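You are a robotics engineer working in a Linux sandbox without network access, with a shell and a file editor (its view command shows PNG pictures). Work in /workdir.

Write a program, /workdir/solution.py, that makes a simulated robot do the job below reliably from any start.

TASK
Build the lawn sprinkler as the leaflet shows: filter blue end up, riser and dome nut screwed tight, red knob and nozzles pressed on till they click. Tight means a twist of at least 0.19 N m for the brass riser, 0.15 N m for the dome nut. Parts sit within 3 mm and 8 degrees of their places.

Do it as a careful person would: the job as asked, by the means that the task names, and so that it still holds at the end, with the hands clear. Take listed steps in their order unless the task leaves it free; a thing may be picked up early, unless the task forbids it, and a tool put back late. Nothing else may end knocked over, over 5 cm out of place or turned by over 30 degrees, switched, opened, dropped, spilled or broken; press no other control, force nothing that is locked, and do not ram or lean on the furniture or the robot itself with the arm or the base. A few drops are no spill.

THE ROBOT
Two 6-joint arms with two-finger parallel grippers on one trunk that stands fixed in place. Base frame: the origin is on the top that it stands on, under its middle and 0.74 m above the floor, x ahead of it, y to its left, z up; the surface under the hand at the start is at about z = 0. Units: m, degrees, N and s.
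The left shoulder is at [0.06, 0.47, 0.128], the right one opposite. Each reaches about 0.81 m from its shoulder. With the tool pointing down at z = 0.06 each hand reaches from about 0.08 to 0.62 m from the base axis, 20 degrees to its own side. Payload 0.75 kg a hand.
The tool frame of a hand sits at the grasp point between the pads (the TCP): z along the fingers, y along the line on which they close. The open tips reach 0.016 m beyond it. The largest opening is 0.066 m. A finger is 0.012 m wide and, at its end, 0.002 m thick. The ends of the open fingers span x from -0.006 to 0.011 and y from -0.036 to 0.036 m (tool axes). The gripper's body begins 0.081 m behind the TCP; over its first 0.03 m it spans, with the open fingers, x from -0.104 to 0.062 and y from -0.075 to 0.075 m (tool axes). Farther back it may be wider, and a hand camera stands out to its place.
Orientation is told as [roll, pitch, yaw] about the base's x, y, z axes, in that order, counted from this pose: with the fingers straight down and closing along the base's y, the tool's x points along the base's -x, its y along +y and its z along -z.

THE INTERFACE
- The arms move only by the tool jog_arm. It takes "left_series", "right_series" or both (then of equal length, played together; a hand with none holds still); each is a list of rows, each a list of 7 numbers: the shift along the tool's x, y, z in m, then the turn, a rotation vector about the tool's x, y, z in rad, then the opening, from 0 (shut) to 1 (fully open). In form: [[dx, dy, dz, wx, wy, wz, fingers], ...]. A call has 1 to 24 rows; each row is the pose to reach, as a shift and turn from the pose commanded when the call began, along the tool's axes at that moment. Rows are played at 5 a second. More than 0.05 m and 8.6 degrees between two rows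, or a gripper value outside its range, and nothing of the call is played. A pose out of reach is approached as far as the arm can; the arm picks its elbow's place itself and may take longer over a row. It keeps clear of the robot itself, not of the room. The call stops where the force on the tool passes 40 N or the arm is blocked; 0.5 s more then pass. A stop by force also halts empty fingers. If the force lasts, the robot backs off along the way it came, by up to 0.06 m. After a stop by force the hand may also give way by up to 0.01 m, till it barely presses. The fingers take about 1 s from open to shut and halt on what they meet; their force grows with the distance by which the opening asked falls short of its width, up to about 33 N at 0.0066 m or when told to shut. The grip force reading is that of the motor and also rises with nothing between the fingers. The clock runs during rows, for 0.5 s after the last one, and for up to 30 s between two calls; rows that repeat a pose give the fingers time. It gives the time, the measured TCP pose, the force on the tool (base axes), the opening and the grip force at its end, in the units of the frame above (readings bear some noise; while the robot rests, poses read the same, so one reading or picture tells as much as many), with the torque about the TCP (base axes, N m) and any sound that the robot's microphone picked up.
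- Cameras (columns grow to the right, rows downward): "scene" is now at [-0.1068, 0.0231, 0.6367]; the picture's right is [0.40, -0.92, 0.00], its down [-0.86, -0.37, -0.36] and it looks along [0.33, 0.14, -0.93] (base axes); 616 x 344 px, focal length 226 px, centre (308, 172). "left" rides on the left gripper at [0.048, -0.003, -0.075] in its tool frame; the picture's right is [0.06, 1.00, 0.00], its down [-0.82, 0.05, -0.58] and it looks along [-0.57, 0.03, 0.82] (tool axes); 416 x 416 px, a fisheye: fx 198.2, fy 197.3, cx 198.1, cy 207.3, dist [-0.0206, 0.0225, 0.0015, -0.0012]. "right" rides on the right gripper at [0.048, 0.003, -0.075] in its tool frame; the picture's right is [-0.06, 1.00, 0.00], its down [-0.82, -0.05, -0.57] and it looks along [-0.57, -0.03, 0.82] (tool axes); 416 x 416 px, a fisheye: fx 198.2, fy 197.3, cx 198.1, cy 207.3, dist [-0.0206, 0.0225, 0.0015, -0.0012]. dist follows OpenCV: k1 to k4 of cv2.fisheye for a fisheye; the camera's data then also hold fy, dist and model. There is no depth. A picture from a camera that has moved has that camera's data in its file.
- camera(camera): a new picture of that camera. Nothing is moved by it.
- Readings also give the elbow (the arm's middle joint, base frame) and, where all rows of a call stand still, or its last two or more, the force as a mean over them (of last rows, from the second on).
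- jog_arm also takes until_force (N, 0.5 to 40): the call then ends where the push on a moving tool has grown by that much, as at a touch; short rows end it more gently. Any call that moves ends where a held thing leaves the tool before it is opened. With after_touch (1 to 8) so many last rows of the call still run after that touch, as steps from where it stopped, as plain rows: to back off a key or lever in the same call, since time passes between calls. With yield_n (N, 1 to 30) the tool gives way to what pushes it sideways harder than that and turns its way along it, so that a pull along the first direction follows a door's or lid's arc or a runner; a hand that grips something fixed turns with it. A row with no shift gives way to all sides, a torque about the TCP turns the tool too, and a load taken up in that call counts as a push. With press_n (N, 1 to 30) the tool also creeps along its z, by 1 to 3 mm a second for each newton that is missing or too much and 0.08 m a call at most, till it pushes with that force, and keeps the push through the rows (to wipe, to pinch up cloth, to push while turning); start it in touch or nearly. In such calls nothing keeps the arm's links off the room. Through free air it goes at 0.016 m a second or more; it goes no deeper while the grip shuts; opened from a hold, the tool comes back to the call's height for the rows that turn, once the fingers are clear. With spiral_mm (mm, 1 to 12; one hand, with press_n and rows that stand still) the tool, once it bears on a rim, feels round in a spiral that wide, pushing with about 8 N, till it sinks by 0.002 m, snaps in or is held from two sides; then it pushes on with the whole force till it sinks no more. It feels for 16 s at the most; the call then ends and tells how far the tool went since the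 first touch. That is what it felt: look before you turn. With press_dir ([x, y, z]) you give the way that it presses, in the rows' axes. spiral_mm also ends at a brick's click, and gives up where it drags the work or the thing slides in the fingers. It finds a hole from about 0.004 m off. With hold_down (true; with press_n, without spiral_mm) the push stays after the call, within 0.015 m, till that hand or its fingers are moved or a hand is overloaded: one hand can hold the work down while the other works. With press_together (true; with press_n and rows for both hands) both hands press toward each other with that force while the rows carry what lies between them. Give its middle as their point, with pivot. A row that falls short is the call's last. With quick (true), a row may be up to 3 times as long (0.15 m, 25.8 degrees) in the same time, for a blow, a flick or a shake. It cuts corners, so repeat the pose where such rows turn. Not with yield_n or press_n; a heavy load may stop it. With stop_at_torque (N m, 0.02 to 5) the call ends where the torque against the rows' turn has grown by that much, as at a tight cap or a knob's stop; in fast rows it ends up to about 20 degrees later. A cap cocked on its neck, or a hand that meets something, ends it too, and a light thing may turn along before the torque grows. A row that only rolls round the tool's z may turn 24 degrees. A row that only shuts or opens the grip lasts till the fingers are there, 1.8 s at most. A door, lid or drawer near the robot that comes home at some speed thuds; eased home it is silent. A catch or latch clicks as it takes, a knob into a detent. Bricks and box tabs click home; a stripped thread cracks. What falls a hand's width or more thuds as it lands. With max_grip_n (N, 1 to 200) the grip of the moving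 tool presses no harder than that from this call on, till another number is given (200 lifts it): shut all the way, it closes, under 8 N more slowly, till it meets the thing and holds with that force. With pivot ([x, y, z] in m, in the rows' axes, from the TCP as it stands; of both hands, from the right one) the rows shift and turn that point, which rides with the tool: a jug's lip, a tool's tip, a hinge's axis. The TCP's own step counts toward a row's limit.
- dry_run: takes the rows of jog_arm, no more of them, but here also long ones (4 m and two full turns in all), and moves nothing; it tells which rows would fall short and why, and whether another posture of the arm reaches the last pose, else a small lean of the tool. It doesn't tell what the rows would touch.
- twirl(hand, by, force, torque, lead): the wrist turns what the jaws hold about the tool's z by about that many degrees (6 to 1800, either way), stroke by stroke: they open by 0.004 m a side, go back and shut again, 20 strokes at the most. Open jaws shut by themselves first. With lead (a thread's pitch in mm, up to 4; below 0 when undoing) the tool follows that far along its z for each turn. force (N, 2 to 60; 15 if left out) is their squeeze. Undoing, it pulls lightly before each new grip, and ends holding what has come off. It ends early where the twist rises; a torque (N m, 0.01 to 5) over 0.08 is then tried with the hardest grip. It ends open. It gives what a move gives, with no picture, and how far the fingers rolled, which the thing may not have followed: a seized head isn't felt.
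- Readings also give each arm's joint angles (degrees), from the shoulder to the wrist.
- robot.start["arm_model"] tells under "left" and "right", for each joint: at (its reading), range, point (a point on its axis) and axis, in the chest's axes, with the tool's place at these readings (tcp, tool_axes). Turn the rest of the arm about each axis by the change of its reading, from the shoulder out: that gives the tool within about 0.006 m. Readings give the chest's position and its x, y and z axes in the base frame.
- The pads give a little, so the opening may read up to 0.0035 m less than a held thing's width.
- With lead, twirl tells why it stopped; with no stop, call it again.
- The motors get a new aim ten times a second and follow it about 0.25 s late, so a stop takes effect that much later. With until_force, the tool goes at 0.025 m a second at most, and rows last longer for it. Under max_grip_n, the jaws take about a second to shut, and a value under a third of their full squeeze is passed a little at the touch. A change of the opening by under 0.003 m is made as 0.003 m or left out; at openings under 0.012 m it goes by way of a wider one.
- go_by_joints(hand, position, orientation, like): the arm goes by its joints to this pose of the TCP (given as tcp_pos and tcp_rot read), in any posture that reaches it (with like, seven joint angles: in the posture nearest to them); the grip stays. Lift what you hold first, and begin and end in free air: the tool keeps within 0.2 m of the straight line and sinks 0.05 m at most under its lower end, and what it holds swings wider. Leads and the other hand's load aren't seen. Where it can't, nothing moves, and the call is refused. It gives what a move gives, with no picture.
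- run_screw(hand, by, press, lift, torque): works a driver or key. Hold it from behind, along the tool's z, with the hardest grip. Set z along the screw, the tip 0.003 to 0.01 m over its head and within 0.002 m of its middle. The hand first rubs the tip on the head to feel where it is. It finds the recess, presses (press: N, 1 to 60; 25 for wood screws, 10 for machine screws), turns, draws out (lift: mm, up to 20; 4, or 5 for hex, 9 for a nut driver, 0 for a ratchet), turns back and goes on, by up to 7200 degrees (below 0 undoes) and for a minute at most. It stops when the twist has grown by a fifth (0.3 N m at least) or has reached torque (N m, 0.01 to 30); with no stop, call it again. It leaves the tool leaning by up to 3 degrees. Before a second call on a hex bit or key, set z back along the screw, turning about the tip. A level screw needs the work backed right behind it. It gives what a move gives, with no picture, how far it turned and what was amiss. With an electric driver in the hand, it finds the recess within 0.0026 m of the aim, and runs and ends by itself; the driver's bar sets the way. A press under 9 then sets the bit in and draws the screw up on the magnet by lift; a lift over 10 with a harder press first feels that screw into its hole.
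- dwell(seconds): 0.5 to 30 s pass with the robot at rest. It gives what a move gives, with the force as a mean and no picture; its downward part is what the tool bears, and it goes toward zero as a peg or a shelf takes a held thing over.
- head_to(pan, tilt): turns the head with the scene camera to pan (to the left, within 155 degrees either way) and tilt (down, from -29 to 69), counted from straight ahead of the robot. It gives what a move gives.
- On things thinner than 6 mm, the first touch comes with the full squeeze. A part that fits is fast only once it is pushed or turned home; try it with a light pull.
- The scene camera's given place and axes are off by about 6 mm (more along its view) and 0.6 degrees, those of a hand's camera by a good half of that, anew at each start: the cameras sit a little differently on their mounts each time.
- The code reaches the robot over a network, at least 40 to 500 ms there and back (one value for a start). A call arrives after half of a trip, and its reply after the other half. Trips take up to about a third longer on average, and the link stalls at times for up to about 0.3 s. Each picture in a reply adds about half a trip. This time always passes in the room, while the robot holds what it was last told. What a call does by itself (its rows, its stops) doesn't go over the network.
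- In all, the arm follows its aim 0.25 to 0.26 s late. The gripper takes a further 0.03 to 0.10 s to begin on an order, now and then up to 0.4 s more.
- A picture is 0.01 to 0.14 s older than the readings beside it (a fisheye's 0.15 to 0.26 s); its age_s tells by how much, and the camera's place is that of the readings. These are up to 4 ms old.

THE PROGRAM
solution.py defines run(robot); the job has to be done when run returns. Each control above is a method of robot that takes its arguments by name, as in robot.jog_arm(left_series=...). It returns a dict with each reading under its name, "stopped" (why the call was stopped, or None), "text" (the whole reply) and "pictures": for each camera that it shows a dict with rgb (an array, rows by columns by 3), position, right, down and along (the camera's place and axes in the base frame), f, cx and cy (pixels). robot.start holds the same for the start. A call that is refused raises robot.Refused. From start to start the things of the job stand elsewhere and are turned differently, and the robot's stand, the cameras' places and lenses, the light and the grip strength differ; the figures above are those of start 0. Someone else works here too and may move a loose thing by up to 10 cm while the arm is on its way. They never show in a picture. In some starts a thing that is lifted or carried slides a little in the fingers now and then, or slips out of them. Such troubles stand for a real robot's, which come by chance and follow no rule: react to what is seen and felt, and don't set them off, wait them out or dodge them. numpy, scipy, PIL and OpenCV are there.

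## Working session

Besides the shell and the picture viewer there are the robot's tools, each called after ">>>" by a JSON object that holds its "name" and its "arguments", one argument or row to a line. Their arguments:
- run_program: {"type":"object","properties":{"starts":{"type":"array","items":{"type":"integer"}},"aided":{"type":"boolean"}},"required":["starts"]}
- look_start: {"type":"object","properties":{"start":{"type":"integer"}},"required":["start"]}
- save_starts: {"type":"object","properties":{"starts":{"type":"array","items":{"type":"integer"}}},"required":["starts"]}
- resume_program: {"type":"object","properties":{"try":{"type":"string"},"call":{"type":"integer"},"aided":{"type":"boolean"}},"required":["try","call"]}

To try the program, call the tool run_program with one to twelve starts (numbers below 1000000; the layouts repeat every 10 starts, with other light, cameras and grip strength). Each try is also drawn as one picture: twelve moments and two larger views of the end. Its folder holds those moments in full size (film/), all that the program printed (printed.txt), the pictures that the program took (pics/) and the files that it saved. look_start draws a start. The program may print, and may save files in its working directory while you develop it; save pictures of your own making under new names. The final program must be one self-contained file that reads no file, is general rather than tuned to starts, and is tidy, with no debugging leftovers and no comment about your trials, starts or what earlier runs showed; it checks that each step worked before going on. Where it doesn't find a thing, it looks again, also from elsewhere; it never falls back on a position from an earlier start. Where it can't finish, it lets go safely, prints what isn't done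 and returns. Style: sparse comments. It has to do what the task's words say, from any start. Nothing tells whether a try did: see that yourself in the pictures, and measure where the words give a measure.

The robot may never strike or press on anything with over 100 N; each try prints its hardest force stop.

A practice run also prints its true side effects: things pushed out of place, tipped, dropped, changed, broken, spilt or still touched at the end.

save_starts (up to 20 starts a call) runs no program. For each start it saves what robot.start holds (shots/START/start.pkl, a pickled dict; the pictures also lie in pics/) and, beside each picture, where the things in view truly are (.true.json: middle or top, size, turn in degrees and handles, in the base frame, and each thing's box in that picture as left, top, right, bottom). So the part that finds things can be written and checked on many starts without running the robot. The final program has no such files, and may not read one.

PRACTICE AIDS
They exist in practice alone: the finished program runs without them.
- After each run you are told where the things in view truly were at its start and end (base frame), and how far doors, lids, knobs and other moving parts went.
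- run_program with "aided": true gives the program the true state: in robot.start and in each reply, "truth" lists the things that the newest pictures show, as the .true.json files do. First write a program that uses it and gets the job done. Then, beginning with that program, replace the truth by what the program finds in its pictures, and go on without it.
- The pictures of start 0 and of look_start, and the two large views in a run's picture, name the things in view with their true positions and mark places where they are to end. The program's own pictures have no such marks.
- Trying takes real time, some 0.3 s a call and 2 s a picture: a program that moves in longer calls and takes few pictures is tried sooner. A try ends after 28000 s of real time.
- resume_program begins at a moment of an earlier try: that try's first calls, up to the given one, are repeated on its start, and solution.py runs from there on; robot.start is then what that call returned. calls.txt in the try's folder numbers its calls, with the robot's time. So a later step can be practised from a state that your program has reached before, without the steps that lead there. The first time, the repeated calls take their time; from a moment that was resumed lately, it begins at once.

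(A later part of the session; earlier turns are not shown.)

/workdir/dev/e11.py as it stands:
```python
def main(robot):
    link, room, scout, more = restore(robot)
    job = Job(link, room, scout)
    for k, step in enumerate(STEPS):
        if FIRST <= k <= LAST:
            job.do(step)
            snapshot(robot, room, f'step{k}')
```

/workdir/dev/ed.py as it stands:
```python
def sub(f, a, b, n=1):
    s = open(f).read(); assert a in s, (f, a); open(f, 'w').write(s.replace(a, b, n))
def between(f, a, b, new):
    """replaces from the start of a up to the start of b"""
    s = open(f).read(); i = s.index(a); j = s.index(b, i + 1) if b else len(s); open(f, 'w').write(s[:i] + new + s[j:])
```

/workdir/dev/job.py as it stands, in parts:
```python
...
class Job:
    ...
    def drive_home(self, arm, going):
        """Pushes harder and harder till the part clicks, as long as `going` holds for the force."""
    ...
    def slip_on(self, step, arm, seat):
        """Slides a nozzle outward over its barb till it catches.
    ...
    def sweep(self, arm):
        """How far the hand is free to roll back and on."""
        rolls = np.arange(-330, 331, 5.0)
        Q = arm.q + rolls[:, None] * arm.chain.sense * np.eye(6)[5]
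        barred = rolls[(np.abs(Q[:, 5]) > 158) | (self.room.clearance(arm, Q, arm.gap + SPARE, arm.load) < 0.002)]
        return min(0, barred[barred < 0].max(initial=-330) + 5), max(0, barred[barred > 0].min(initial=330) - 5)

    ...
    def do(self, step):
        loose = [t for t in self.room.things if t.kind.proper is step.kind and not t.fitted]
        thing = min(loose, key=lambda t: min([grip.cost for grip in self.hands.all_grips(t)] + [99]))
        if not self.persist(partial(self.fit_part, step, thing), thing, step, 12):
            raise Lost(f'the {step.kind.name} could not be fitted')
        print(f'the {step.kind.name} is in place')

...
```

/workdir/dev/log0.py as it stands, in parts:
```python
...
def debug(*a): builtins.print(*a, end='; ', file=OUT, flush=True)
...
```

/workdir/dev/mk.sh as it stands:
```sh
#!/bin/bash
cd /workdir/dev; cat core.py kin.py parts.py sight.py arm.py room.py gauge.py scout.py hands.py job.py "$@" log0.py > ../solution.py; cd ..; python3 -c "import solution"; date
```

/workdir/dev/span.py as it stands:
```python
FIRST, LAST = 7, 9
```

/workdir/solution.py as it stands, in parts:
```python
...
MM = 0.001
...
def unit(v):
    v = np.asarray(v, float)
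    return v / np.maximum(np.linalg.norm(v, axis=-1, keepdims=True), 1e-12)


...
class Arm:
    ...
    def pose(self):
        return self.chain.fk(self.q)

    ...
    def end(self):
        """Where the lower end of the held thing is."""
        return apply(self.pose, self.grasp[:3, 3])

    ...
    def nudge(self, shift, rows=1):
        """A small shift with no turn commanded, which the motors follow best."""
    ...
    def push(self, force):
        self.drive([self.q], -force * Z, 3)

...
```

```bash
cd /workdir/runs; cat > /workdir/dev/dbg.sh <<'E'
#!/bin/bash
# usage: dbg.sh run start [width]
sed -E 's/\([0-9, .-]+\) ?//g; s/ +/ /g; s/; / /g' /workdir/runs/$(printf %03d $1)_start$2/debug.txt | cut -c1-${3:-1200}
E
chmod +x /workdir/dev/dbg.sh; /workdir/dev/dbg.sh 36 17; tail -3 036_start17/printed.txt
```

```text
spin [8 8 8 8 8 8 3 7 7 8 8 8] take nozzle l 90 0.6 set [16. 28.]  take nozzle l 45 1.9 set [28. 3.] up take nozzle r -10 0.9 gate [-0.3 -0.3] left [0.4 0.8 3.7] -0.3,0.1 -0.2,0.1 -0.3,0.1 -0.2,0.1 0.2,0.2 0.3,0.2 0.3,0.1 0.5,0.0 0.6,-0.1 1.4,-0.4 1.7,-0.4 3.2,-1.0 3.3,-1.0 3.4,-1.1 3.6,-1.6 4.5,-2.3 9 124.9 0 13 123.3 0 17 119.4 1  the nozzle is in place [187]
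spin [9 8 8 7 7 7 3 7 8 8 9 9] take nozzle l 45 2.0 set [28. 3.] up take nozzle r -5 0.9 gate [-0.1 -0.3] left [-0.7 0.7 3.8] -0.0,0.1 0.1,0.2 0.4,0.4 3.0,0.2 3.1,-0.1 3.1,-0.1 3.2,-0.1 3.5,0.0 4.3,0.7 4.6,0.8 9.6,-0.8 9 127.8 0 13 127.5 0 17 127.4 0 the nozzle sits askew in the fingers [324]
set [ 21. -21.] up spin [9 8 8 7 7 7 3 7 8 8 8 9] take nozzle r -5 0.8 gate [0.1 0.4] left [0. 0.6 4.3] 0.1,0.0 0.1,0.2 0.1,0.3 1.4,0.6 3.0,0.3 3.2,0.3 5.0,0.0 5.1,-0.0 5.2,-0.0 5.3,-0.0 5.6,0.0 5.6,0.2 6.5,0.9 9 129.9 0 gate [-0. -0.1] left [0.3 0.8 4. ] 0.0,0.2 0.1,0.3 0.2,0.4 1.4,0.4 2.6,0.4 4.9,0.0 5.0,-0.1 5.0,-0.1 5.1,-0.2 5.3,-0.1 5.8,0.7 6.3,0.8 11.2,-0.0 9 129.2 0 gate [-0.1 0.1] left [-0.5 0.8 3.8] 0.1,0.2 0.1,0.3 0.5,0.6 1.8,0.7 2.6,0.5 5.0,0.4 5.0,0.3 5.0,0.3 5.1,0.3 5.2,0.2 5.3,0.7 6.3,0.9 10.9,0.1 9 128.8 0 gate [-0.4 0.2] left [0.1 0. 4.5] 0.0,0.2 0.1,0.3 1.7,0.1 4.6,0.3 4.6,0.3 4.7,0.2 4.7,0.2 4.8,0.2 4.8,0.5 4.9,0.6 6.2,0.5 11.2,-0.4 9 129.1 0 gate [-0.2 -0.2] left [-0.4 0.5 4.2] 0.0,0.2 0.7,0.3 3.0,0.6 3.2,0.5 3.2,0.5 3.3,0.4 3.4,0.4 3.6,0.8 4.6,0.8 9.2,0.4 9 129.5 0 gate [0. 0.3] left [-0.2 0.6 4.4] 0.0,0.2 0.6,0.4 0.6,0.3 2.9,0.2 3.5,0.0 6.0,-0.3 6.0,-0.5 6.1,-0.5 6.1,-0.5 6.3,-0.1 7.3,0.6 9 130.2 0 the nozzle does not go on [755]
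set [ 21. -21.] up spin [9 8 8 7 7 7 3 7 8 8 9 9] take nozzle r -10 0.9 the nozzle is not where it was [809]
spin [9 8 8 7 7 7 3 8 8 9 9 9] take nozzle r 0 0.7 gate [-0.2 -0.1] left [-0.3 -0. 4.1] -0.0,0.2 1.0,0.6 2.1,0.3 3.9,0.6 4.0,0.4 4.1,0.4 4.1,0.4 4.4,0.5 4.5,0.8 5.8,1.0 6.1,0.8 11.3,-0.5 9 128.8 0 gate [-0.3 -0.5] left [0.2 0.2 5.3] -0.1,0.1 0.7,0.2 1.7,0.3 3.0,-0.1 4.5,-0.3 4.5,-0.3 4.6,-0.3 5.0,-0.2 5.2,0.3 5.5,0.4 10.0,-0.6 9 129.5 0 13 129.6 0 gate [0.3 0.4] left [0.5 0.3 5.3] -0.1,0.2 0.7,0.4 1.3,0.6 2.7,0.2 3.8,0.2 4.2,0.3 4.6,0.1 4.8,0.2 5.2,0.6 6.3,0.6 7.9,0.3 9 130.4 0 the nozzle sits askew in the fingers [1027]
set [ 21. -21.] up spin [9 8 8 7 7 7 3 7 8 9 9 9] take nozzle r 0 0.9 gate [-0.1 0.1] left [0. 0.2 3.5] 0.1,0.2 1.3,0.3 3.4,0.3 3.5,0.0 3.5,-0.1 3.6,-0.0 4.5,0.4 5.3,0.4 8.4,-1.3 9 124.7 0 13 124.3 0 17 123.4 0 21 112.2 0 25 98.6 0 30 82.3 0 the nozzle sits askew in the fingers [1189]
set [ 21. -21.] up spin [9 9 8 7 7 7 3 8 8 9 9 9] take nozzle r 5 1.2 gate [-0.4 -0.4] left [-0.3 1.4 4.1] 0.1,0.2 0.1,0.3 1.9,0.5 2.8,0.4 4.4,0.3 4.5,0.3 4.5,0.3 4.4,0.6 5.8,0.7 6.6,0.7 9 129.5 0 gate [-0.3 0.2] left [-0. 0.6 3.6] -0.1,0.1 0.2,0.3 1.8,0.2 4.3,0.5 4.3,0.4 4.3,0.3 4.2,0.1 4.3,0.1 4.6,0.5 6.9,0.1 9 125.3 0 13 123.9 0 17 120.8 0 21 114.8 0 25 101.6 0 30 85.5 0 the nozzle sits askew in the fingers [1388]
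set [ 17. -21.] up spin [9 8 8 7 7 7 3 8 8 9 9 9] take nozzle r 55 3.1 set [ 24. -21.] up take nozzle r -5 0.9 gate [-0.1 0. ] left [-0.6 1.1 4.2] -0.0,0.1 0.7,0.2 2.1,0.1 4.1,0.0 4.1,-0.1 4.3,-0.1 4.5,-0.1 4.4,0.6 4.8,0.7 5.5,0.2 6.1,0.7 6.0,0.4 7.2,0.4 9 129.1 0 gate [-0.4 -0.5] left [-0.8 0.8 3.1] 0.1,0.1 1.3,0.1 2.4,0.2 2.6,0.2 4.1,0.1 4.2,0.1 4.3,0.1 4.7,0.3 4.8,0.5 8.7,0.3 9 128.7 0 gate [0.2 0.4] left [-1.4 1.1 3.9] 0.1,0.1 1.4,0.3 2.5,0.3 3.1,0.2 3.9,0.1 4.4,0.1 4.5,-0.0 4.5,0.1 4.6,0.3 5.2,0.7 9.2,0.0 9 129.3 0 gate [-0.3 -0.4] left [-0.9 1.1 3.8] 0.1,0.1 0.9,0.1 4.2,0.2 4.3,0.1 4.3,-0.1 4.4,-0.1 4.2,-0.1 4.3,-0.1 4.5,0.3 5.7,0.4 6.3,0.4 10.6,-0.2 9 128.8 0 gate [0.2 0.3] left [-2.9 0.2 3.8] 0.0,0.1 0.1,0.2 0.1,0.9 0.2,1.0 0.5,1.5 0.6,1.5 1.0,2.5 4.7,2.3 7.0,2.0 9 129.4 0 gate [-0.2 -0.2] left [-0.8 1.3 3.7] -0.0,0.1 2.1,0.4 2.3,0.4 3.3,0.2 5.2,-0.5 5.2,-0.6 5.3,-0.5 5.4,-0.6 5.5,0.1 6.3,0.6 10.0,0.1 9 129.1 0 the nozzle does not go on [1889]
set [ 21. -21.] up spin [9 8 8 8 7 7 3 8 8 9 9 9] take nozzle r -5 1.2 gate [0.3 0.3] left [-0.7 0.9 4.3] -0.1,0.2 1.4,0.5 1.9,0.4 2.8,0.3 4.7,0.3 4.7,0.3 4.8,0.3 4.8,0.2 6.8,0.2 9 128.8 0 13 128.5 0 gate [-0.1 0.2] left [-0.2 0.1 3.9] -0.0,0.1 0.0,0.3 2.0,0.4 4.2,0.4 4.2,0.4 4.3,0.4 4.4,0.1 4.5,0.1 4.6,0.1 7.5,-0.2 9 128.8 0 gate [0.1 0.3] left [-0.1 -0.1 4.5] 0.1,0.2 0.9,0.4 2.5,0.4 4.5,0.1 4.5,0.0 4.6,-0.0 4.5,-0.0 5.2,1.0 8.8,0.0 9 129.1 0 the nozzle sits askew in the fingers [2135]
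set [ 17. -25.] up spin [9 8 8 8 7 7 3 8 9 9 9 9] take nozzle r 0 1.0 gate [-0. -0.] left [-0.4 0.5 3.1] -0.0,0.3 0.9,0.6 3.0,0.4 4.3,0.4 4.2,0.4 4.3,0.4 4.4,0.4 4.5,0.4 6.7,0.3 9 128.6 0 gate [-0. -0.] left [-0.2 -0.3 4.8] 0.0,0.3 1.2,0.2 3.2,0.1 3.3,0.1 3.4,0.1 3.4,-0.0 3.4,0.2 6.0,-0.2 6.4,-0.4 7.4,-0.8 9 128.0 0 13 126.1 0 17 124.6 0 21 124.2 0 25 124.0 0 30 123.1 0 the nozzle sits askew in the fingers [2329]
set [ 17. -28.] up spin [9 8 8 8 7 7 4 8 9 9 9 9] take nozzle r 0 0.8 gate [-0.1 -0.2] left [-0.5 0.4 3.9] 0.0,0.1 0.5,0.5 2.8,0.1 2.9,0.1 2.9,0.2 2.9,0.5 3.1,0.5 4.9,0.4 6.9,-0.5 9 126.9 0 13 125.7 0 17 116.8 0 21 105.9 0 25 91.5 0 30 76.1 0 the nozzle sits askew in the fingers [2459]
set [ 14. -32.] up spin [9 8 8 8 7 7 3 8 9 9 9 9] take nozzle r -5 1.4 gate [-0. 0.] left [-0.4 0.9 3.4] -0.0,0.2 0.8,0.4 1.5,0.6 4.6,0.2 4.6,0.0 4.7,-0.0 4.6,-0.0 4.7,-0.0 5.5,0.8 5.8,0.6 9.4,-0.7 9 128.0 0 13 127.5 0 gate [-0.4 -0.2] left [-0. 0.5 4. ] 0.0,0.2 0.3,0.4 2.4,0.5 4.9,0.7 5.0,0.7 5.0,0.6 4.8,0.5 4.9,0.5 5.1,0.6 6.3,0.9 9.9,-0.0 9 128.8 0 gate [-0.1 -0.5] left [-0.2 0.7 3.9] 0.1,0.2 0.9,0.1 2.0,0.2 3.4,0.2 4.9,0.0 4.9,-0.2 5.0,-0.2 5.1,-0.3 6.8,0.6 9 128.5 0 the nozzle sits askew in the fingers [2731]
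set [ 17. -21.] up spin [9 8 8 8 7 7 3 8 9 9 9 9] take nozzle r 0 1.4 gate [-0.1 0. ] left [0.2 0.3 3.8] 0.1,0.2 1.1,0.3 2.8,0.2 3.7,0.1 3.7,0.1 3.7,0.1 4.8,-0.0 5.9,-0.4 7.2,-0.8 9 127.7 0 13 125.5 0 17 123.4 0 21 123.0 0 25 122.5 0 30 119.4 0 the nozzle sits askew in the fingers [2862]
  File "solution.py", line 2073, in do
    raise Lost(f'the {step.kind.name} could not be fitted')
<run_path>.Lost: the nozzle could not be fitted
```

```bash
cd /workdir/dev; export PYTHONPATH=$PYTHONPATH:.; python3 - <<'E'
from ed import *
between('job.py', '    def slip_on(', '    def sweep(', '''    def slip_on(self, step, arm, seat):
        """Slides a nozzle outward over its barb till it catches, and presses it on.

        The rotor rocks and spins freely, so a barb that is met squarely is knocked aside."""
        def outward():
            return (arm.end - self.foot.pose[:3, 3]) * [1, 1, 0]

        def gone():
            return np.array([np.linalg.norm(outward()), -arm.end[2]]) / MM - start

        def going(force):
            out, down = gone()
            return abs(out - trail[-1]) < 2.5 and (force - 7) / 5 < down < 12

        start = 0
        arm.push(5)
        start, trail = gone(), [0, 0]
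        for _ in range(22):
            arm.nudge((unit(outward()) - np.clip(-0.6 * gone()[1], 0.1, 0.6) * Z) * MM)
            trail.append(gone()[0])
            debug(f'{gone()[0]:.1f},{gone()[1]:.1f}')
            if trail[-1] > 7.5:
                break
            if trail[-1] > 1.8 and trail[-1] - trail[-3] < 0.35:
                if self.drive_home(arm, going) or gone()[1] > 3:
                    break
                arm.push(5)
                trail += [0, 0]
        return self.link.clicks > 0

''')
E
./mk.sh state.py span.py e11.py; sed -i 's/step, 12):/step, 2):/' ../solution.py
```

```text
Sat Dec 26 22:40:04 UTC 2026
```

>>> {"name": "resume_program", "arguments": {
  "try": "032_start17",
  "call": 657,
  "aided": true
}}

```text
start 17: the program ran to its end; ended at 1680 s after 319 calls; force stops 0; side effects: none; picture: runs/037_start17/film.png
truly, at the start (base frame, m): sprinkler foot middle [0.302, -0.095, 0.023], turned 24.0 degrees; water filter middle [0.163, -0.352, 0.018], turned 169.0 degrees; nylon bush middle [0.219, -0.385, 0.018], turned 84.0 degrees; nylon bush middle [0.225, -0.335, 0.018], turned 84.0 degrees; sprinkler rotor middle [0.068, 0.188, 0.016], turned 74.0 degrees; brass riser middle [0.076, -0.098, 0.013], turned 77.0 degrees; spray nozzle middle [0.219, 0.138, 0.008], turned -140.0 degrees; spray nozzle middle [0.127, 0.073, 0.008], turned 66.0 degrees; spray nozzle middle [0.203, 0.298, 0.008], turned 24.0 degrees; dome nut middle [0.252, -0.472, 0.012], turned 35.0 degrees; flow knob middle [0.299, -0.384, 0.008], turned 164.0 degrees; parts board middle [0.225, -0.333, 0.01], turned 84.0 degrees
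truly, at the end (base frame, m): sprinkler foot middle [0.302, -0.095, 0.023], turned 24.0 degrees; sprinkler rotor middle [0.273, -0.118, 0.118], turned 146.0 degrees; brass riser middle [0.283, -0.103, 0.091], turned -53.0 degrees; spray nozzle middle [0.245, -0.16, 0.137], turned -8.0 degrees; spray nozzle middle [0.35, -0.108, 0.137], turned -154.0 degrees; spray nozzle middle [0.253, -0.042, 0.137], turned 0.0 degrees; dome nut middle [0.283, -0.103, 0.151], turned -105.0 degrees; flow knob middle [0.34, -0.079, 0.044], turned 164.0 degrees; parts board middle [0.225, -0.334, 0.01], turned 84.0 degrees
```

```bash
cd /workdir/runs; /workdir/dev/dbg.sh 37 17 700 | sed 's/spin [^]]*\]//'
```

```text
 take nozzle l 90 0.6 set [16. 28.]  take nozzle l 45 1.9 set [28. 3.] up take nozzle r -10 0.9 gate [0.1 0. ] left [0.9 0.7 4.8] -0.1,-0.3 -0.0,-0.1 0.0,-0.1 0.2,-0.0 0.2,-0.1 0.4,-0.1 0.5,0.1 0.6,0.2 0.8,0.1 1.5,0.3 2.0,0.3 2.9,0.8 2.9,0.8 3.1,0.7 9 127.3 0 13 125.3 0 17 120.8 1  the nozzle is in place [182]
 take nozzle l 45 2.0 set [28. 3.] up take nozzle r -5 0.9 gate [-0.2 -0.2] left [-0.8 0.9 3.8] 0.1,-0.1 0.4,-0.2 1.8,-0.2 3.7,-0.7 3.6,0.3 3.7,0.3 9 128.0 0 13 126.9 0 17 125.1 0 21 121.2 1  the nozzle is in place [311]
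 take nozzle l 110 2.0 the nozzle is not where it was [318]
 take nozzle l 110 1.3 set [24. 14.]  take nozzle l 55 1.6 set [28. 3.] up take nozzle r -5 0.9 gate [0.2 0.3] left [0.6 1.5 4.2] -0.1,-0.3 0.0,-0.1 -0.0,-0.1 0.2,-0.2 0.3,-0.1 0.3,-0.1 0.4,-0.2 0.5,-0.1 0.9,-0.0 1.3,0.3 2.4,0.4 2.5,0.3 2.5,0.5 9 127.6 0 13 124.7 0 17 120.9 1  the nozzle is in place [518]
```

```bash
cd /workdir/dev; cat mk.sh; wc -l core.py kin.py parts.py sight.py arm.py room.py gauge.py scout.py hands.py job.py main.py log0.py; ./mk.sh main.py; wc ../solution.py; cat main.py; cat log0.py
```

```text
#!/bin/bash
cd /workdir/dev; cat core.py kin.py parts.py sight.py arm.py room.py gauge.py scout.py hands.py job.py "$@" log0.py > ../solution.py; cd ..; python3 -c "import solution"; date
   351 core.py
    81 kin.py
   185 parts.py
   156 sight.py
   224 arm.py
   191 room.py
   120 gauge.py
   185 scout.py
   229 hands.py
   374 job.py
    19 main.py
    55 log0.py
  2170 total
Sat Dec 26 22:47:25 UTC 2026
  2170  13143 107454 ../solution.py


def main(robot):
    link = Link(robot)
    room = Room([Arm(link, hand) for hand in ('left', 'right')])
    scout, job, done = Scout(link, room), None, 0
    try:
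        scout.survey()
        snapshot(robot, room, 'surveyed')
        job = Job(link, room, scout)
        job.prepare()
        for step in STEPS:
            job.do(step)
            snapshot(robot, room, f'step{done}')
            done += 1
    except (Trouble, Lost) as failure:
        print(f'{failure}; not fitted:', ', '.join(step.kind.name for step in STEPS[done:]))
    if job:
        job.leave()
import pickle, time
class Log:
    def __init__(s, robot):
        s._r = robot; s.start = robot.start; s.Refused = robot.Refused; s.log = [('start', {}, robot.start)]; s.calls = 0
    def __getattr__(s, n):
        f = getattr(s._r, n)
        def g(**kw):
            s.calls += 1
            r = f(**kw); s.log.append((n, kw, r)); return r
        return g
    def note(s, **kw): s.log.append(('note', kw, {}))
    def save(s): pickle.dump(s.log, open('log.pkl', 'wb'))
def snapshot(robot, room, name, **more):
    robot.note(tag='state', name=name, call=robot.calls, leaflet=room.leaflet, more=more,
               arms=[dict(shoulder=a.chain.shoulder, offset=a.offset, mount=a.mount, aim=a.aim, slack=a.slack, opening=a.opening) for a in room.arms],
               things=[dict(vars(t), kind=t.kind.name, base=None if t.base is None else room.things.index(t.base)) for t in room.things])
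def run(robot):
    np.set_printoptions(precision=2, suppress=True, linewidth=180)
    robot = Log(robot); LOG.append(robot)
    try: main(robot)
    finally: robot.save()
def unplain(v):
    if isinstance(v, tuple): return np.array(v[1])
    if isinstance(v, dict): return {k: unplain(x) for k, x in v.items()}
    if isinstance(v, list): return [unplain(x) for x in v]
    return v
def restore(robot):
    st = unplain(STATE); link = Link(robot); arms = []
    robot.calls = st['call']
    kinds = {k.name: k for k in (FOOT, KNOB, FILTER, RISER, BUSH, ROTOR, NUT, NOZZLE, BOARD)}
    for hand, d in zip(('left', 'right'), st['arms']):
        link.reading = dict(robot.start, pictures={hand: dict(rgb=np.full((8, 8, 3), 99), position=[0, 0, 0], right=X, down=Y, along=Z, f=1, cx=1, cy=1)})
        a = Arm(link, hand); a.chain = Chain(d['shoulder'], a.stated.sense)
        for k in ('offset', 'mount', 'aim', 'slack', 'opening'): setattr(a, k, d[k])
        arms.append(a)
    room = Room(arms); room.leaflet = st['leaflet']
    for d in st['things']:
        t = Thing(kinds[d['kind']], d['pose']); vars(t).update({k: v for k, v in d.items() if k != 'kind'}); room.things.append(t)
    for t in room.things: t.base = None if t.base is None else room.things[t.base]
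    return link, room, Scout(link, room), st['more']
def truth(robot, name):
    T = next(r['truth'] for n, kw, r in robot.log[::-1] if r.get('truth'))
    return [(t['centre'], t['yaw'], t['tilt']) for t in (T if isinstance(T, list) else T['things']) if name in t['name']]
def show(arm, *names):
    r = arm.link.reading
    if not r.get('truth'): return
    T = r['truth'] if isinstance(r['truth'], list) else r['truth']['things']
    debug(*[(*(np.array(t['centre']) * 1000).round().astype(int).tolist(), int(t['yaw']), t['tilt']) for n in names for t in T if n in t['name'] and (t['centre'][2] > 0.02)])
import builtins
OUT = open('debug.txt', 'w') if __name__ != 'solution' else None
LOG = []
def debug(*a): builtins.print(*a, end='; ', file=OUT, flush=True)
def print(*a, **k):
    builtins.print(*a, f'[{len(LOG[0].log)}]', file=OUT, flush=True)
    if 'not fitted' in str(a[0]): builtins.print(*a)
```

```bash
cd /workdir/dev; cat job.py
```

```text
# ---------------------------------------------------------------- the job

# Heights are in mm in the frame of a part's base: of its `seat`, of the `mouth` that it has to find and of where it has
# surely `entered`. What lies within `span` of the mouth shows where that is.
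# A screwed part draws itself down by `travel`, and is turned till the twist reads `torque`.
Step = namedtuple('Step', 'kind base seat mouth entered span finish travel torque', defaults=(0, 0))
STEPS = [Step(KNOB, FOOT, STEM + 36 * Z, 44, 40, 12, 'press'),
         Step(FILTER, FOOT, 22 * Z, 45.5, 38, 14, 'lay'),
         Step(RISER, FOOT, 34 * Z, 45.5, 42.5, 18, 'screw', 5.3, 0.36),
         Step(BUSH, RISER, 60 * Z, 113, 98, 25, 'lay'),
         Step(ROTOR, RISER, 68 * Z, 113, 98, 25, 'lay'),
         Step(BUSH, ROTOR, 28 * Z, 45, 35, 30, 'lay'),
         Step(NUT, RISER, 105.5 * Z, 113, 117, 12, 'screw', 7, 0.29)] + [
    Step(NOZZLE, ROTOR, barb + 23.8 * Z, 31.6, None, 16, 'slip_on') for barb in BARBS]
FOOT_RIM = np.array([85 * heading(a) for a in range(0, 360, 15)] + [(x, y, 0) for x in (100, 127) for y in (-12, 12)]) * MM
LEAD = 1.35 * MM
TRIALS = np.array([(0, 0, 0), (0, 0, 0), (0, 1, 0), (0, -1, 0), (1.2, 0, 0), (-1.2, 0, 0)]) * MM


class Job:
    def __init__(self, link, room, scout):
        self.link, self.room, self.scout = link, room, scout
        self.hands, self.foot = Handler(link, room, scout), room.things[0]
        self.home = self.foot.pose[:3, 3]

    def base(self, step):
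        return next(t for t in self.room.things if t.kind is step.base)

    def seat(self, step):
        return frame(apply(self.base(step).pose, step.seat * MM))

    def approach(self, step, T):
        """Tool poses: at the seat, over it, and a little aside, where the camera sees past the held part."""
        over = shifted(T, (step.mouth - step.seat[2] + (20 if step.kind is RISER else 10)) * MM * Z)
        return T, over, shifted(over, 0.002 * Z - unit(T[..., :3, 0] * [1, 1, 0]) * (step.kind.final.width / 2 + 0.011))

    def better_place(self):
        """A place near its first one where the foot should stand for the screwed parts to be within reach."""
        places = np.array([self.foot.pose[:3, 3]] + [self.home + r * heading(a) for r in (0.015, 0.03, 0.042)
                                                     for a in range(0, 360, 20)])
        rim = places[:, None] + apply(frame(R=self.foot.pose[:3, :3]), FOOT_RIM)
        cost = 10 * np.linalg.norm(places - self.home, axis=1)
        cost[1:] += np.where(self.room.distance(rim[1:], [self.foot]).min(1) > 0.008, 0.4, np.inf)
        near = places[:, None, None] + 0.005 * heading(np.arange(0, 360, 90)).T[:, None]
        for step, height in ((STEPS[2], 34), (STEPS[6], 138)):
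            hold = step.kind.final
            poses = self.approach(step, frame(near + height * MM * Z) @ hold.tool(0.0, HEADINGS))
            prices = np.min([self.hands.price(arm, self.foot, hold, poses).min(2) for arm in self.room.arms], 0)
            cost += np.minimum(prices, 6).mean(1)
        return places[cost.argmin()] if cost.argmin() else None

    def assembly(self, view):
        """The picture, and the solids of the foot and of what it carries, in the foot's frame."""
        things, solids = [t for t in self.room.things if t is self.foot or t.fitted], []
        for thing in things:
            for solid in map(copy, thing.kind.solids):
                solid.T = inv(self.foot.pose) @ thing.pose @ solid.T
                solids.append(solid)
        return self.scout.singling_out(things, view), solids

    def sight_rotor(self, view):
        """Notes how far the rotor has spun."""
        rotor = self.base(STEPS[-1])
        things = [rotor] + [t for t in self.room.things if t.base is rotor and t.kind is NOZZLE and t.fitted]
        view = self.scout.singling_out(things, view)

        def merit(T):
            return sum(showing(view, t.kind.solids[t is rotor:], T @ t.pose, t.kind.colours[0]) for t in things)

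        spins = [rotor.pose @ frame(R=turn(Z, a)) @ inv(rotor.pose) for a in sorted(range(-180, 180, 4), key=abs)]
        merits = np.array([merit(T) for T in spins])
        pose = spins[np.argmax(merits > merits.max() - 0.1)] @ rotor.pose
        found = fit([view], ROTOR.solids, pose, (1, 1, 0.7, 0.3, 0.3, 5))
        self.link.robot.note(tag='foot', kind='rotor', quality=found.quality, count=found.count, pose=found.pose, was=rotor.pose)
        self.room.move(rotor, frame(rotor.pose[:3, 3], turn(Z, bearing(found.pose[:3, 0]))))

    def sight_seat(self, step, view):
        """Brings the sprinkler's pose up to date, and returns that of a seat as a close picture shows it."""
        found = fit([self.scout.singling_out([self.foot], view)], FOOT.solids, self.foot.pose, (6, 6, 0.7, 0.3, 0.3, 10), reaches=(12, 8, 5, 3, 2))
        self.link.robot.note(tag='foot', quality=found.quality, count=found.count, pose=found.pose, was=self.foot.pose)
        if found.quality < 0.5:
            raise Trouble('the foot is not where it was')
        self.room.move(self.foot, place_of([*found.pose[:2, 3], bearing(found.pose[:3, 0])]))
        if self.base(STEPS[-1]).fitted:
            self.sight_rotor(view)
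        view, solids = self.assembly(view)
        mouth = apply(inv(self.foot.pose) @ self.base(step).pose, np.r_[step.seat[:2], step.mouth] * MM)
        pose = fit([view], solids, self.foot.pose, (2, 2, 0.7, 0.5, 0.5, 2), reaches=(3, 2, 2)).pose
        found = fit([view], solids, pose, (1.5, 1.5, 0.5, 0.1, 0.1, 0.1), pivot=mouth, reaches=(4, 3, 2, 2), span=step.span * MM)
        self.link.robot.note(tag='mark', quality=found.quality, count=found.count, pose=found.pose @ frame(mouth), was=self.foot.pose @ frame(mouth), kind=step.kind.name, whole=pose @ frame(mouth))
        pose = found.pose if found.quality > 0.5 and found.count > 12 else pose
        return frame(apply(pose, mouth) - (step.mouth - step.seat[2]) * MM * Z)

    def fittings(self, step, thing):
        return self.hands.grips(thing, self.seat(step), step.kind.final, partial(self.approach, step), 4)

    def present(self, step, thing):
        """Holds a part beside its seat. Returns the arm and the tool's axes for fitting it."""
        fittings = self.fittings(step, thing)
        if not fittings:
            raise Trouble(f'no hand can fit the {step.kind.name}')
        grip = self.hands.fetch(thing, fittings)
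        arm, axes = grip.arm, grip_axes(grip.azimuth, grip.pitch)
        self.room.go(arm, arm.chain.ik(self.approach(step, carrying(arm, self.seat(step), axes))[2]), 0.015)
        return arm, axes

    def lower(self, step, arm, axes, trial):
        """Sights the seat and brings the part down on it, off by `trial` outward and sideways. Returns the seat's place."""
        view = arm.look()
        self.hands.measure_load(arm, view)
        if angle(axes @ arm.grasp[:3, 2], Z) > ASKEW:
            raise Trouble(f'the {step.kind.name} sits askew in the fingers')
        seat, tip = self.sight_seat(step, view), arm.grasp[:3, 3]
        outward = self.base(step).pose[:3, :3] @ turn(Z, bearing(step.seat))
        seat = shifted(seat, outward @ (trial - 2.6 * MM * X * (step.kind is NOZZLE)))
        T = frame(seat[:3, 3] - axes @ tip, axes) if step.finish == 'screw' else carrying(arm, seat, axes)
        gate = shifted(self.approach(step, T)[1], -0.007 * Z)
        for _ in range(3):
            arm.glide(shifted(gate, 0.013 * Z), 0.008)
            arm.close_in(gate, tip, patience=0.008)
            if np.linalg.norm((arm.end - seat[:3, 3])[:2]) < 0.7 * MM:
                break
        debug('gate', ((arm.end - seat[:3, 3]) / MM).round(1)[:2])
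        self.hands.check_grip(arm)
        left = arm.close_in(T, tip)
        debug('left', ((arm.end - seat[:3, 3]) / MM).round(1))
        if step.finish == 'screw' and left < 1.5 * MM:
            raise Trouble(f'the {step.kind.name} met no thread')
        return seat[:3, 3]

    def lay(self, step, arm, seat):
        """Feels for the hole if the part is caught on the rim. Like each step's `finish`, tells whether it went on."""
        def height():
            return (arm.end - seat)[2] / MM + step.seat[2]

        if height() > min(step.entered, step.mouth - 3):
            arm.feel(8)
            debug('felt', ((arm.end - seat) / MM).round(1))
        arm.push(0)
        self.hands.check_grip(arm)
        return height() < step.entered

    def drive_home(self, arm, going):
        """Pushes harder and harder till the part clicks, as long as `going` holds for the force."""
        for force in (9, 13, 17, 21, 25, 30):
            if not self.link.clicks:
                arm.push(force)
                debug(force, round(arm.end[2] / MM, 1), self.link.clicks)
                if not going(force):
                    break
        arm.push(0)
        return self.link.clicks > 0

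    def press(self, step, arm, seat):
        return self.lay(step, arm, seat) and self.drive_home(arm, lambda force: True)

    def slip_on(self, step, arm, seat):
        """Slides a nozzle outward over its barb till it catches, and presses it on.

        The rotor rocks and spins freely, so a barb that is met squarely is knocked aside."""
        def outward():
            return (arm.end - self.foot.pose[:3, 3]) * [1, 1, 0]

        def gone():
            return np.array([np.linalg.norm(outward()), -arm.end[2]]) / MM - start

        def going(force):
            out, down = gone()
            return abs(out - trail[-1]) < 2.5 and (force - 7) / 5 < down < 12

        start = 0
        arm.push(5)
        start, trail = gone(), [0, 0]
        for _ in range(22):
            arm.nudge((unit(outward()) - np.clip(-0.6 * gone()[1], 0.1, 0.6) * Z) * MM)
            trail.append(gone()[0])
            debug(f'{gone()[0]:.1f},{gone()[1]:.1f}')
            if trail[-1] > 7.5:
                break
            if trail[-1] > 1.8 and trail[-1] - trail[-3] < 0.35:
                if self.drive_home(arm, going) or gone()[1] > 3:
                    break
                arm.push(5)
                trail += [0, 0]
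        return self.link.clicks > 0

    def sweep(self, arm):
        """How far the hand is free to roll back and on."""
        rolls = np.arange(-330, 331, 5.0)
        Q = arm.q + rolls[:, None] * arm.chain.sense * np.eye(6)[5]
        barred = rolls[(np.abs(Q[:, 5]) > 158) | (self.room.clearance(arm, Q, arm.gap + SPARE, arm.load) < 0.002)]
        return min(0, barred[barred < 0].max(initial=-330) + 5), max(0, barred[barred > 0].min(initial=330) - 5)

    def screw(self, step, arm, seat):
        if not self.lay(step, arm, seat):
            return False
        hold, arm.load.base = step.kind.final, self.base(step)
        end = np.r_[arm.end[:2], seat[2] + step.travel * MM]
        for stroke in range(24):
            force, start = 4 if stroke % 8 > 1 else 8, arm.read[5]
            arm.push(force)
            try:
                arm.roll(self.sweep(arm)[1], 8, stop_at_torque=0.12)
            except Halt:
                if self.tighten(step, arm):
                    return True
            self.hands.check_grip(arm)
            end[2] = max(seat[2], end[2] - LEAD * abs(arm.read[5] - start) / 360)
            debug('r', int(abs(arm.read[5] - start)), round((arm.end - seat)[2] / MM, 1))
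            arm.push(0)
            arm.grip(hold.width + SPARE)
            arm.roll(-60 * (-self.sweep(arm)[0] // 60), 16, 2)
            arm.centre(end + hold.height * Z, hold.pinch, (1, 1, 1))
            arm.grip(0)
            arm.grasp = inv(hold.tool(0.0, hold.azimuths[0]))
            self.hands.check_grip(arm)
        raise Trouble(f'the {step.kind.name} does not get tight')

    def tighten(self, step, arm):
        """Turns on by a few degrees at a time, holding the foot down. Tells whether the part is tight.

        It is also once the fingers keep slipping at a twist well over the one asked for."""
        arm.push(15)
        twists = [0.0] * 8
        while len(twists) < 33 and self.sweep(arm)[1] >= 5:
            arm.roll(np.clip(12 * (step.torque - arm.torque), 1, 4), 4, 3)
            debug(f'{arm.read[5]:.0f}:{arm.torque:.2f}')
            twists.append(arm.torque)
            if arm.torque > step.torque or min(twists[-8:]) > 0.75 * step.torque:
                arm.push(0)
                return True
        return False

    def inspect(self, step, thing):
        """Looks from the side how far over its seat a part sits; infinite if it is not there."""
        view = self.scout.peer(apply(self.seat(step), step.kind.middle), steepness=0.6)
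        seat = frame(self.sight_seat(step, view)[:3, 3], turn(Z, bearing(thing.pose[:3, 0])))
        view, best, rise = self.scout.singling_out([thing], view), 0.25, np.inf
        for height in np.arange(0, step.mouth - step.seat[2] + 4, 4) * MM:
            found = fit([view], step.kind.solids, shifted(seat, height * Z), (0.7, 0.7, 3, 1, 1, 10), reaches=(4, 3, 2, 2))
            merit = found.quality * showing(view, step.kind.solids, found.pose, step.kind.colours[0])
            self.link.robot.note(tag='mark', quality=found.quality, count=found.count, pose=found.pose, was=seat, kind='confirm ' + step.kind.name, shown=merit)
            if merit > best:
                best, rise = merit + 0.1, (found.pose - seat)[2, 3]
                thing.pose = frame(self.seat(step)[:3, 3] + rise * Z, turn(Z, bearing(found.pose[:3, 0])))
        thing.base = self.base(step) if rise < np.inf else None
        debug('rise', round(rise / MM, 1), round(best - 0.1, 2))
        return rise

    def put_on(self, step, thing):
        """Works a part home, and returns the arm that still holds it."""
        finish = getattr(self, step.finish)
        if thing.part_of(self.foot):
            grip = self.hands.easiest(thing, step.kind.final)
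            self.hands.take(thing, grip)
            self.link.clicks = 0
            if finish(step, grip.arm, np.r_[thing.pose[:2, 3], self.seat(step)[2, 3]]):
                return grip.arm
            thing.base = None
        else:
            arm, axes = self.present(step, thing)
            for trial in TRIALS:
                self.link.clicks = 0
                if finish(step, arm, self.lower(step, arm, axes, trial)):
                    thing.base = self.base(step)
                    return arm
                for T in self.approach(step, carrying(arm, self.seat(step), axes))[1:]:
                    arm.glide(T, 0.008)
        raise Trouble(f'the {step.kind.name} does not go on')

    def fit_part(self, step, thing):
        if step.kind is NOZZLE and not thing.base:
            self.spin_rotor(step, thing)
        arm = self.put_on(step, thing)
        thing.pose = arm.pose @ arm.grasp
        self.hands.withdraw(arm)
        show(arm, step.kind.name.split()[-1], 'foot')
        if step.finish in ('lay', 'screw') and self.inspect(step, thing) > 3.5 * MM:
            raise Trouble(f'the {step.kind.name} is not home')
        thing.pose, thing.fitted = frame(self.seat(step)[:3, 3], turn(Z, bearing(thing.pose[:3, 0]))), True

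    def recover(self, thing, step):
        """Frees the hands and finds out afresh where the sprinkler and a part are."""
        for arm in self.room.arms:
            self.hands.withdraw(arm)
        self.scout.locate(self.foot)
        for arm in self.room.arms:
            if arm.load:
                self.hands.put_away(arm)
        near = step and np.linalg.norm(thing.middle[:2] - self.seat(step)[:2, 3]) < 0.025
        if thing is not self.foot and not (near and self.inspect(step, thing) < np.inf):
            self.scout.locate(thing)

    def persist(self, action, thing, step=None, attempts=4):
        """Tries an action till it works, and tells whether it did."""
        for attempt in range(attempts):
            self.hands.doubt = 0.4 * max(0, attempt - 1)
            try:
                if attempt:
                    self.recover(thing, step)
                action()
                return True
            except Trouble as trouble:
                print(trouble)
        return False

    def place_foot(self):
        for _ in range(3):
            place = self.better_place()
            if place is None:
                return
            debug('drag', (place - self.home)[:2] / MM, (self.foot.pose[:3, 3] - self.home)[:2] / MM)
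            grip = self.hands.easiest(self.foot, FOOT.final)
            self.hands.take(self.foot, grip)
            grip.arm.glide(shifted(grip.arm.pose, place - self.foot.pose[:3, 3]), 0.005)
            grip.arm.centre(place, grip.arm.grasp[:3, 3])
            grip.arm.push(0)
            self.hands.withdraw(grip.arm)
            self.scout.locate(self.foot)

    def bring_out(self, thing):
        """Moves a part that would be hemmed in by the time that its turn comes."""
        with self.room.as_if_built():
            if self.hands.all_grips(thing):
                return
        grip = self.hands.easiest(thing)
        self.hands.pick(thing, grip)
        with self.room.as_if_built():
            self.hands.put_away(grip.arm)

    def spin_rotor(self, step, nozzle):
        """Turns the rotor by its hub as long as a barb is hard to get at."""
        rotor, spins = self.base(step), np.arange(-180, 180, 30)
        for _ in range(4):
            pose, costs = rotor.pose, 4.0 * (spins != 0) + np.abs(spins) / 90
            for k, spin in enumerate(spins):
                self.room.move(rotor, pose @ frame(R=turn(Z, -spin)))
                costs[k] += min([grip.cost for grip in self.fittings(step, nozzle).values()] + [99])
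            self.room.move(rotor, pose)
            debug('spin', np.round(costs).astype(int))
            if not spins[costs.argmin()]:
                return
            grip = self.hands.easiest(rotor, HUB)
            self.hands.take(rotor, grip)
            spin = np.clip(spins[costs.argmin()], *self.sweep(grip.arm))
            grip.arm.roll(spin, 5, 3)
            self.room.move(rotor, rotor.pose @ frame(R=turn(Z, -spin)))
            self.hands.withdraw(grip.arm)
            self.sight_seat(step, grip.arm.look())

    def prepare(self):
        self.persist(self.place_foot, self.foot)
        for thing in self.room.things:
            if thing.kind in (NUT, NOZZLE):
                self.persist(partial(self.bring_out, thing), thing)

    def do(self, step):
        loose = [t for t in self.room.things if t.kind.proper is step.kind and not t.fitted]
        thing = min(loose, key=lambda t: min([grip.cost for grip in self.hands.all_grips(t)] + [99]))
        if not self.persist(partial(self.fit_part, step, thing), thing, step, 12):
            raise Lost(f'the {step.kind.name} could not be fitted')
        print(f'the {step.kind.name} is in place')

    def leave(self):
        """Sets down what is still held and takes the hands away."""
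        for arm in self.room.arms:
            with suppress(Trouble):
                self.hands.withdraw(arm)
                if arm.load:
                    self.hands.put_away(arm)
            with suppress(Trouble):
                self.room.park(arm)
```

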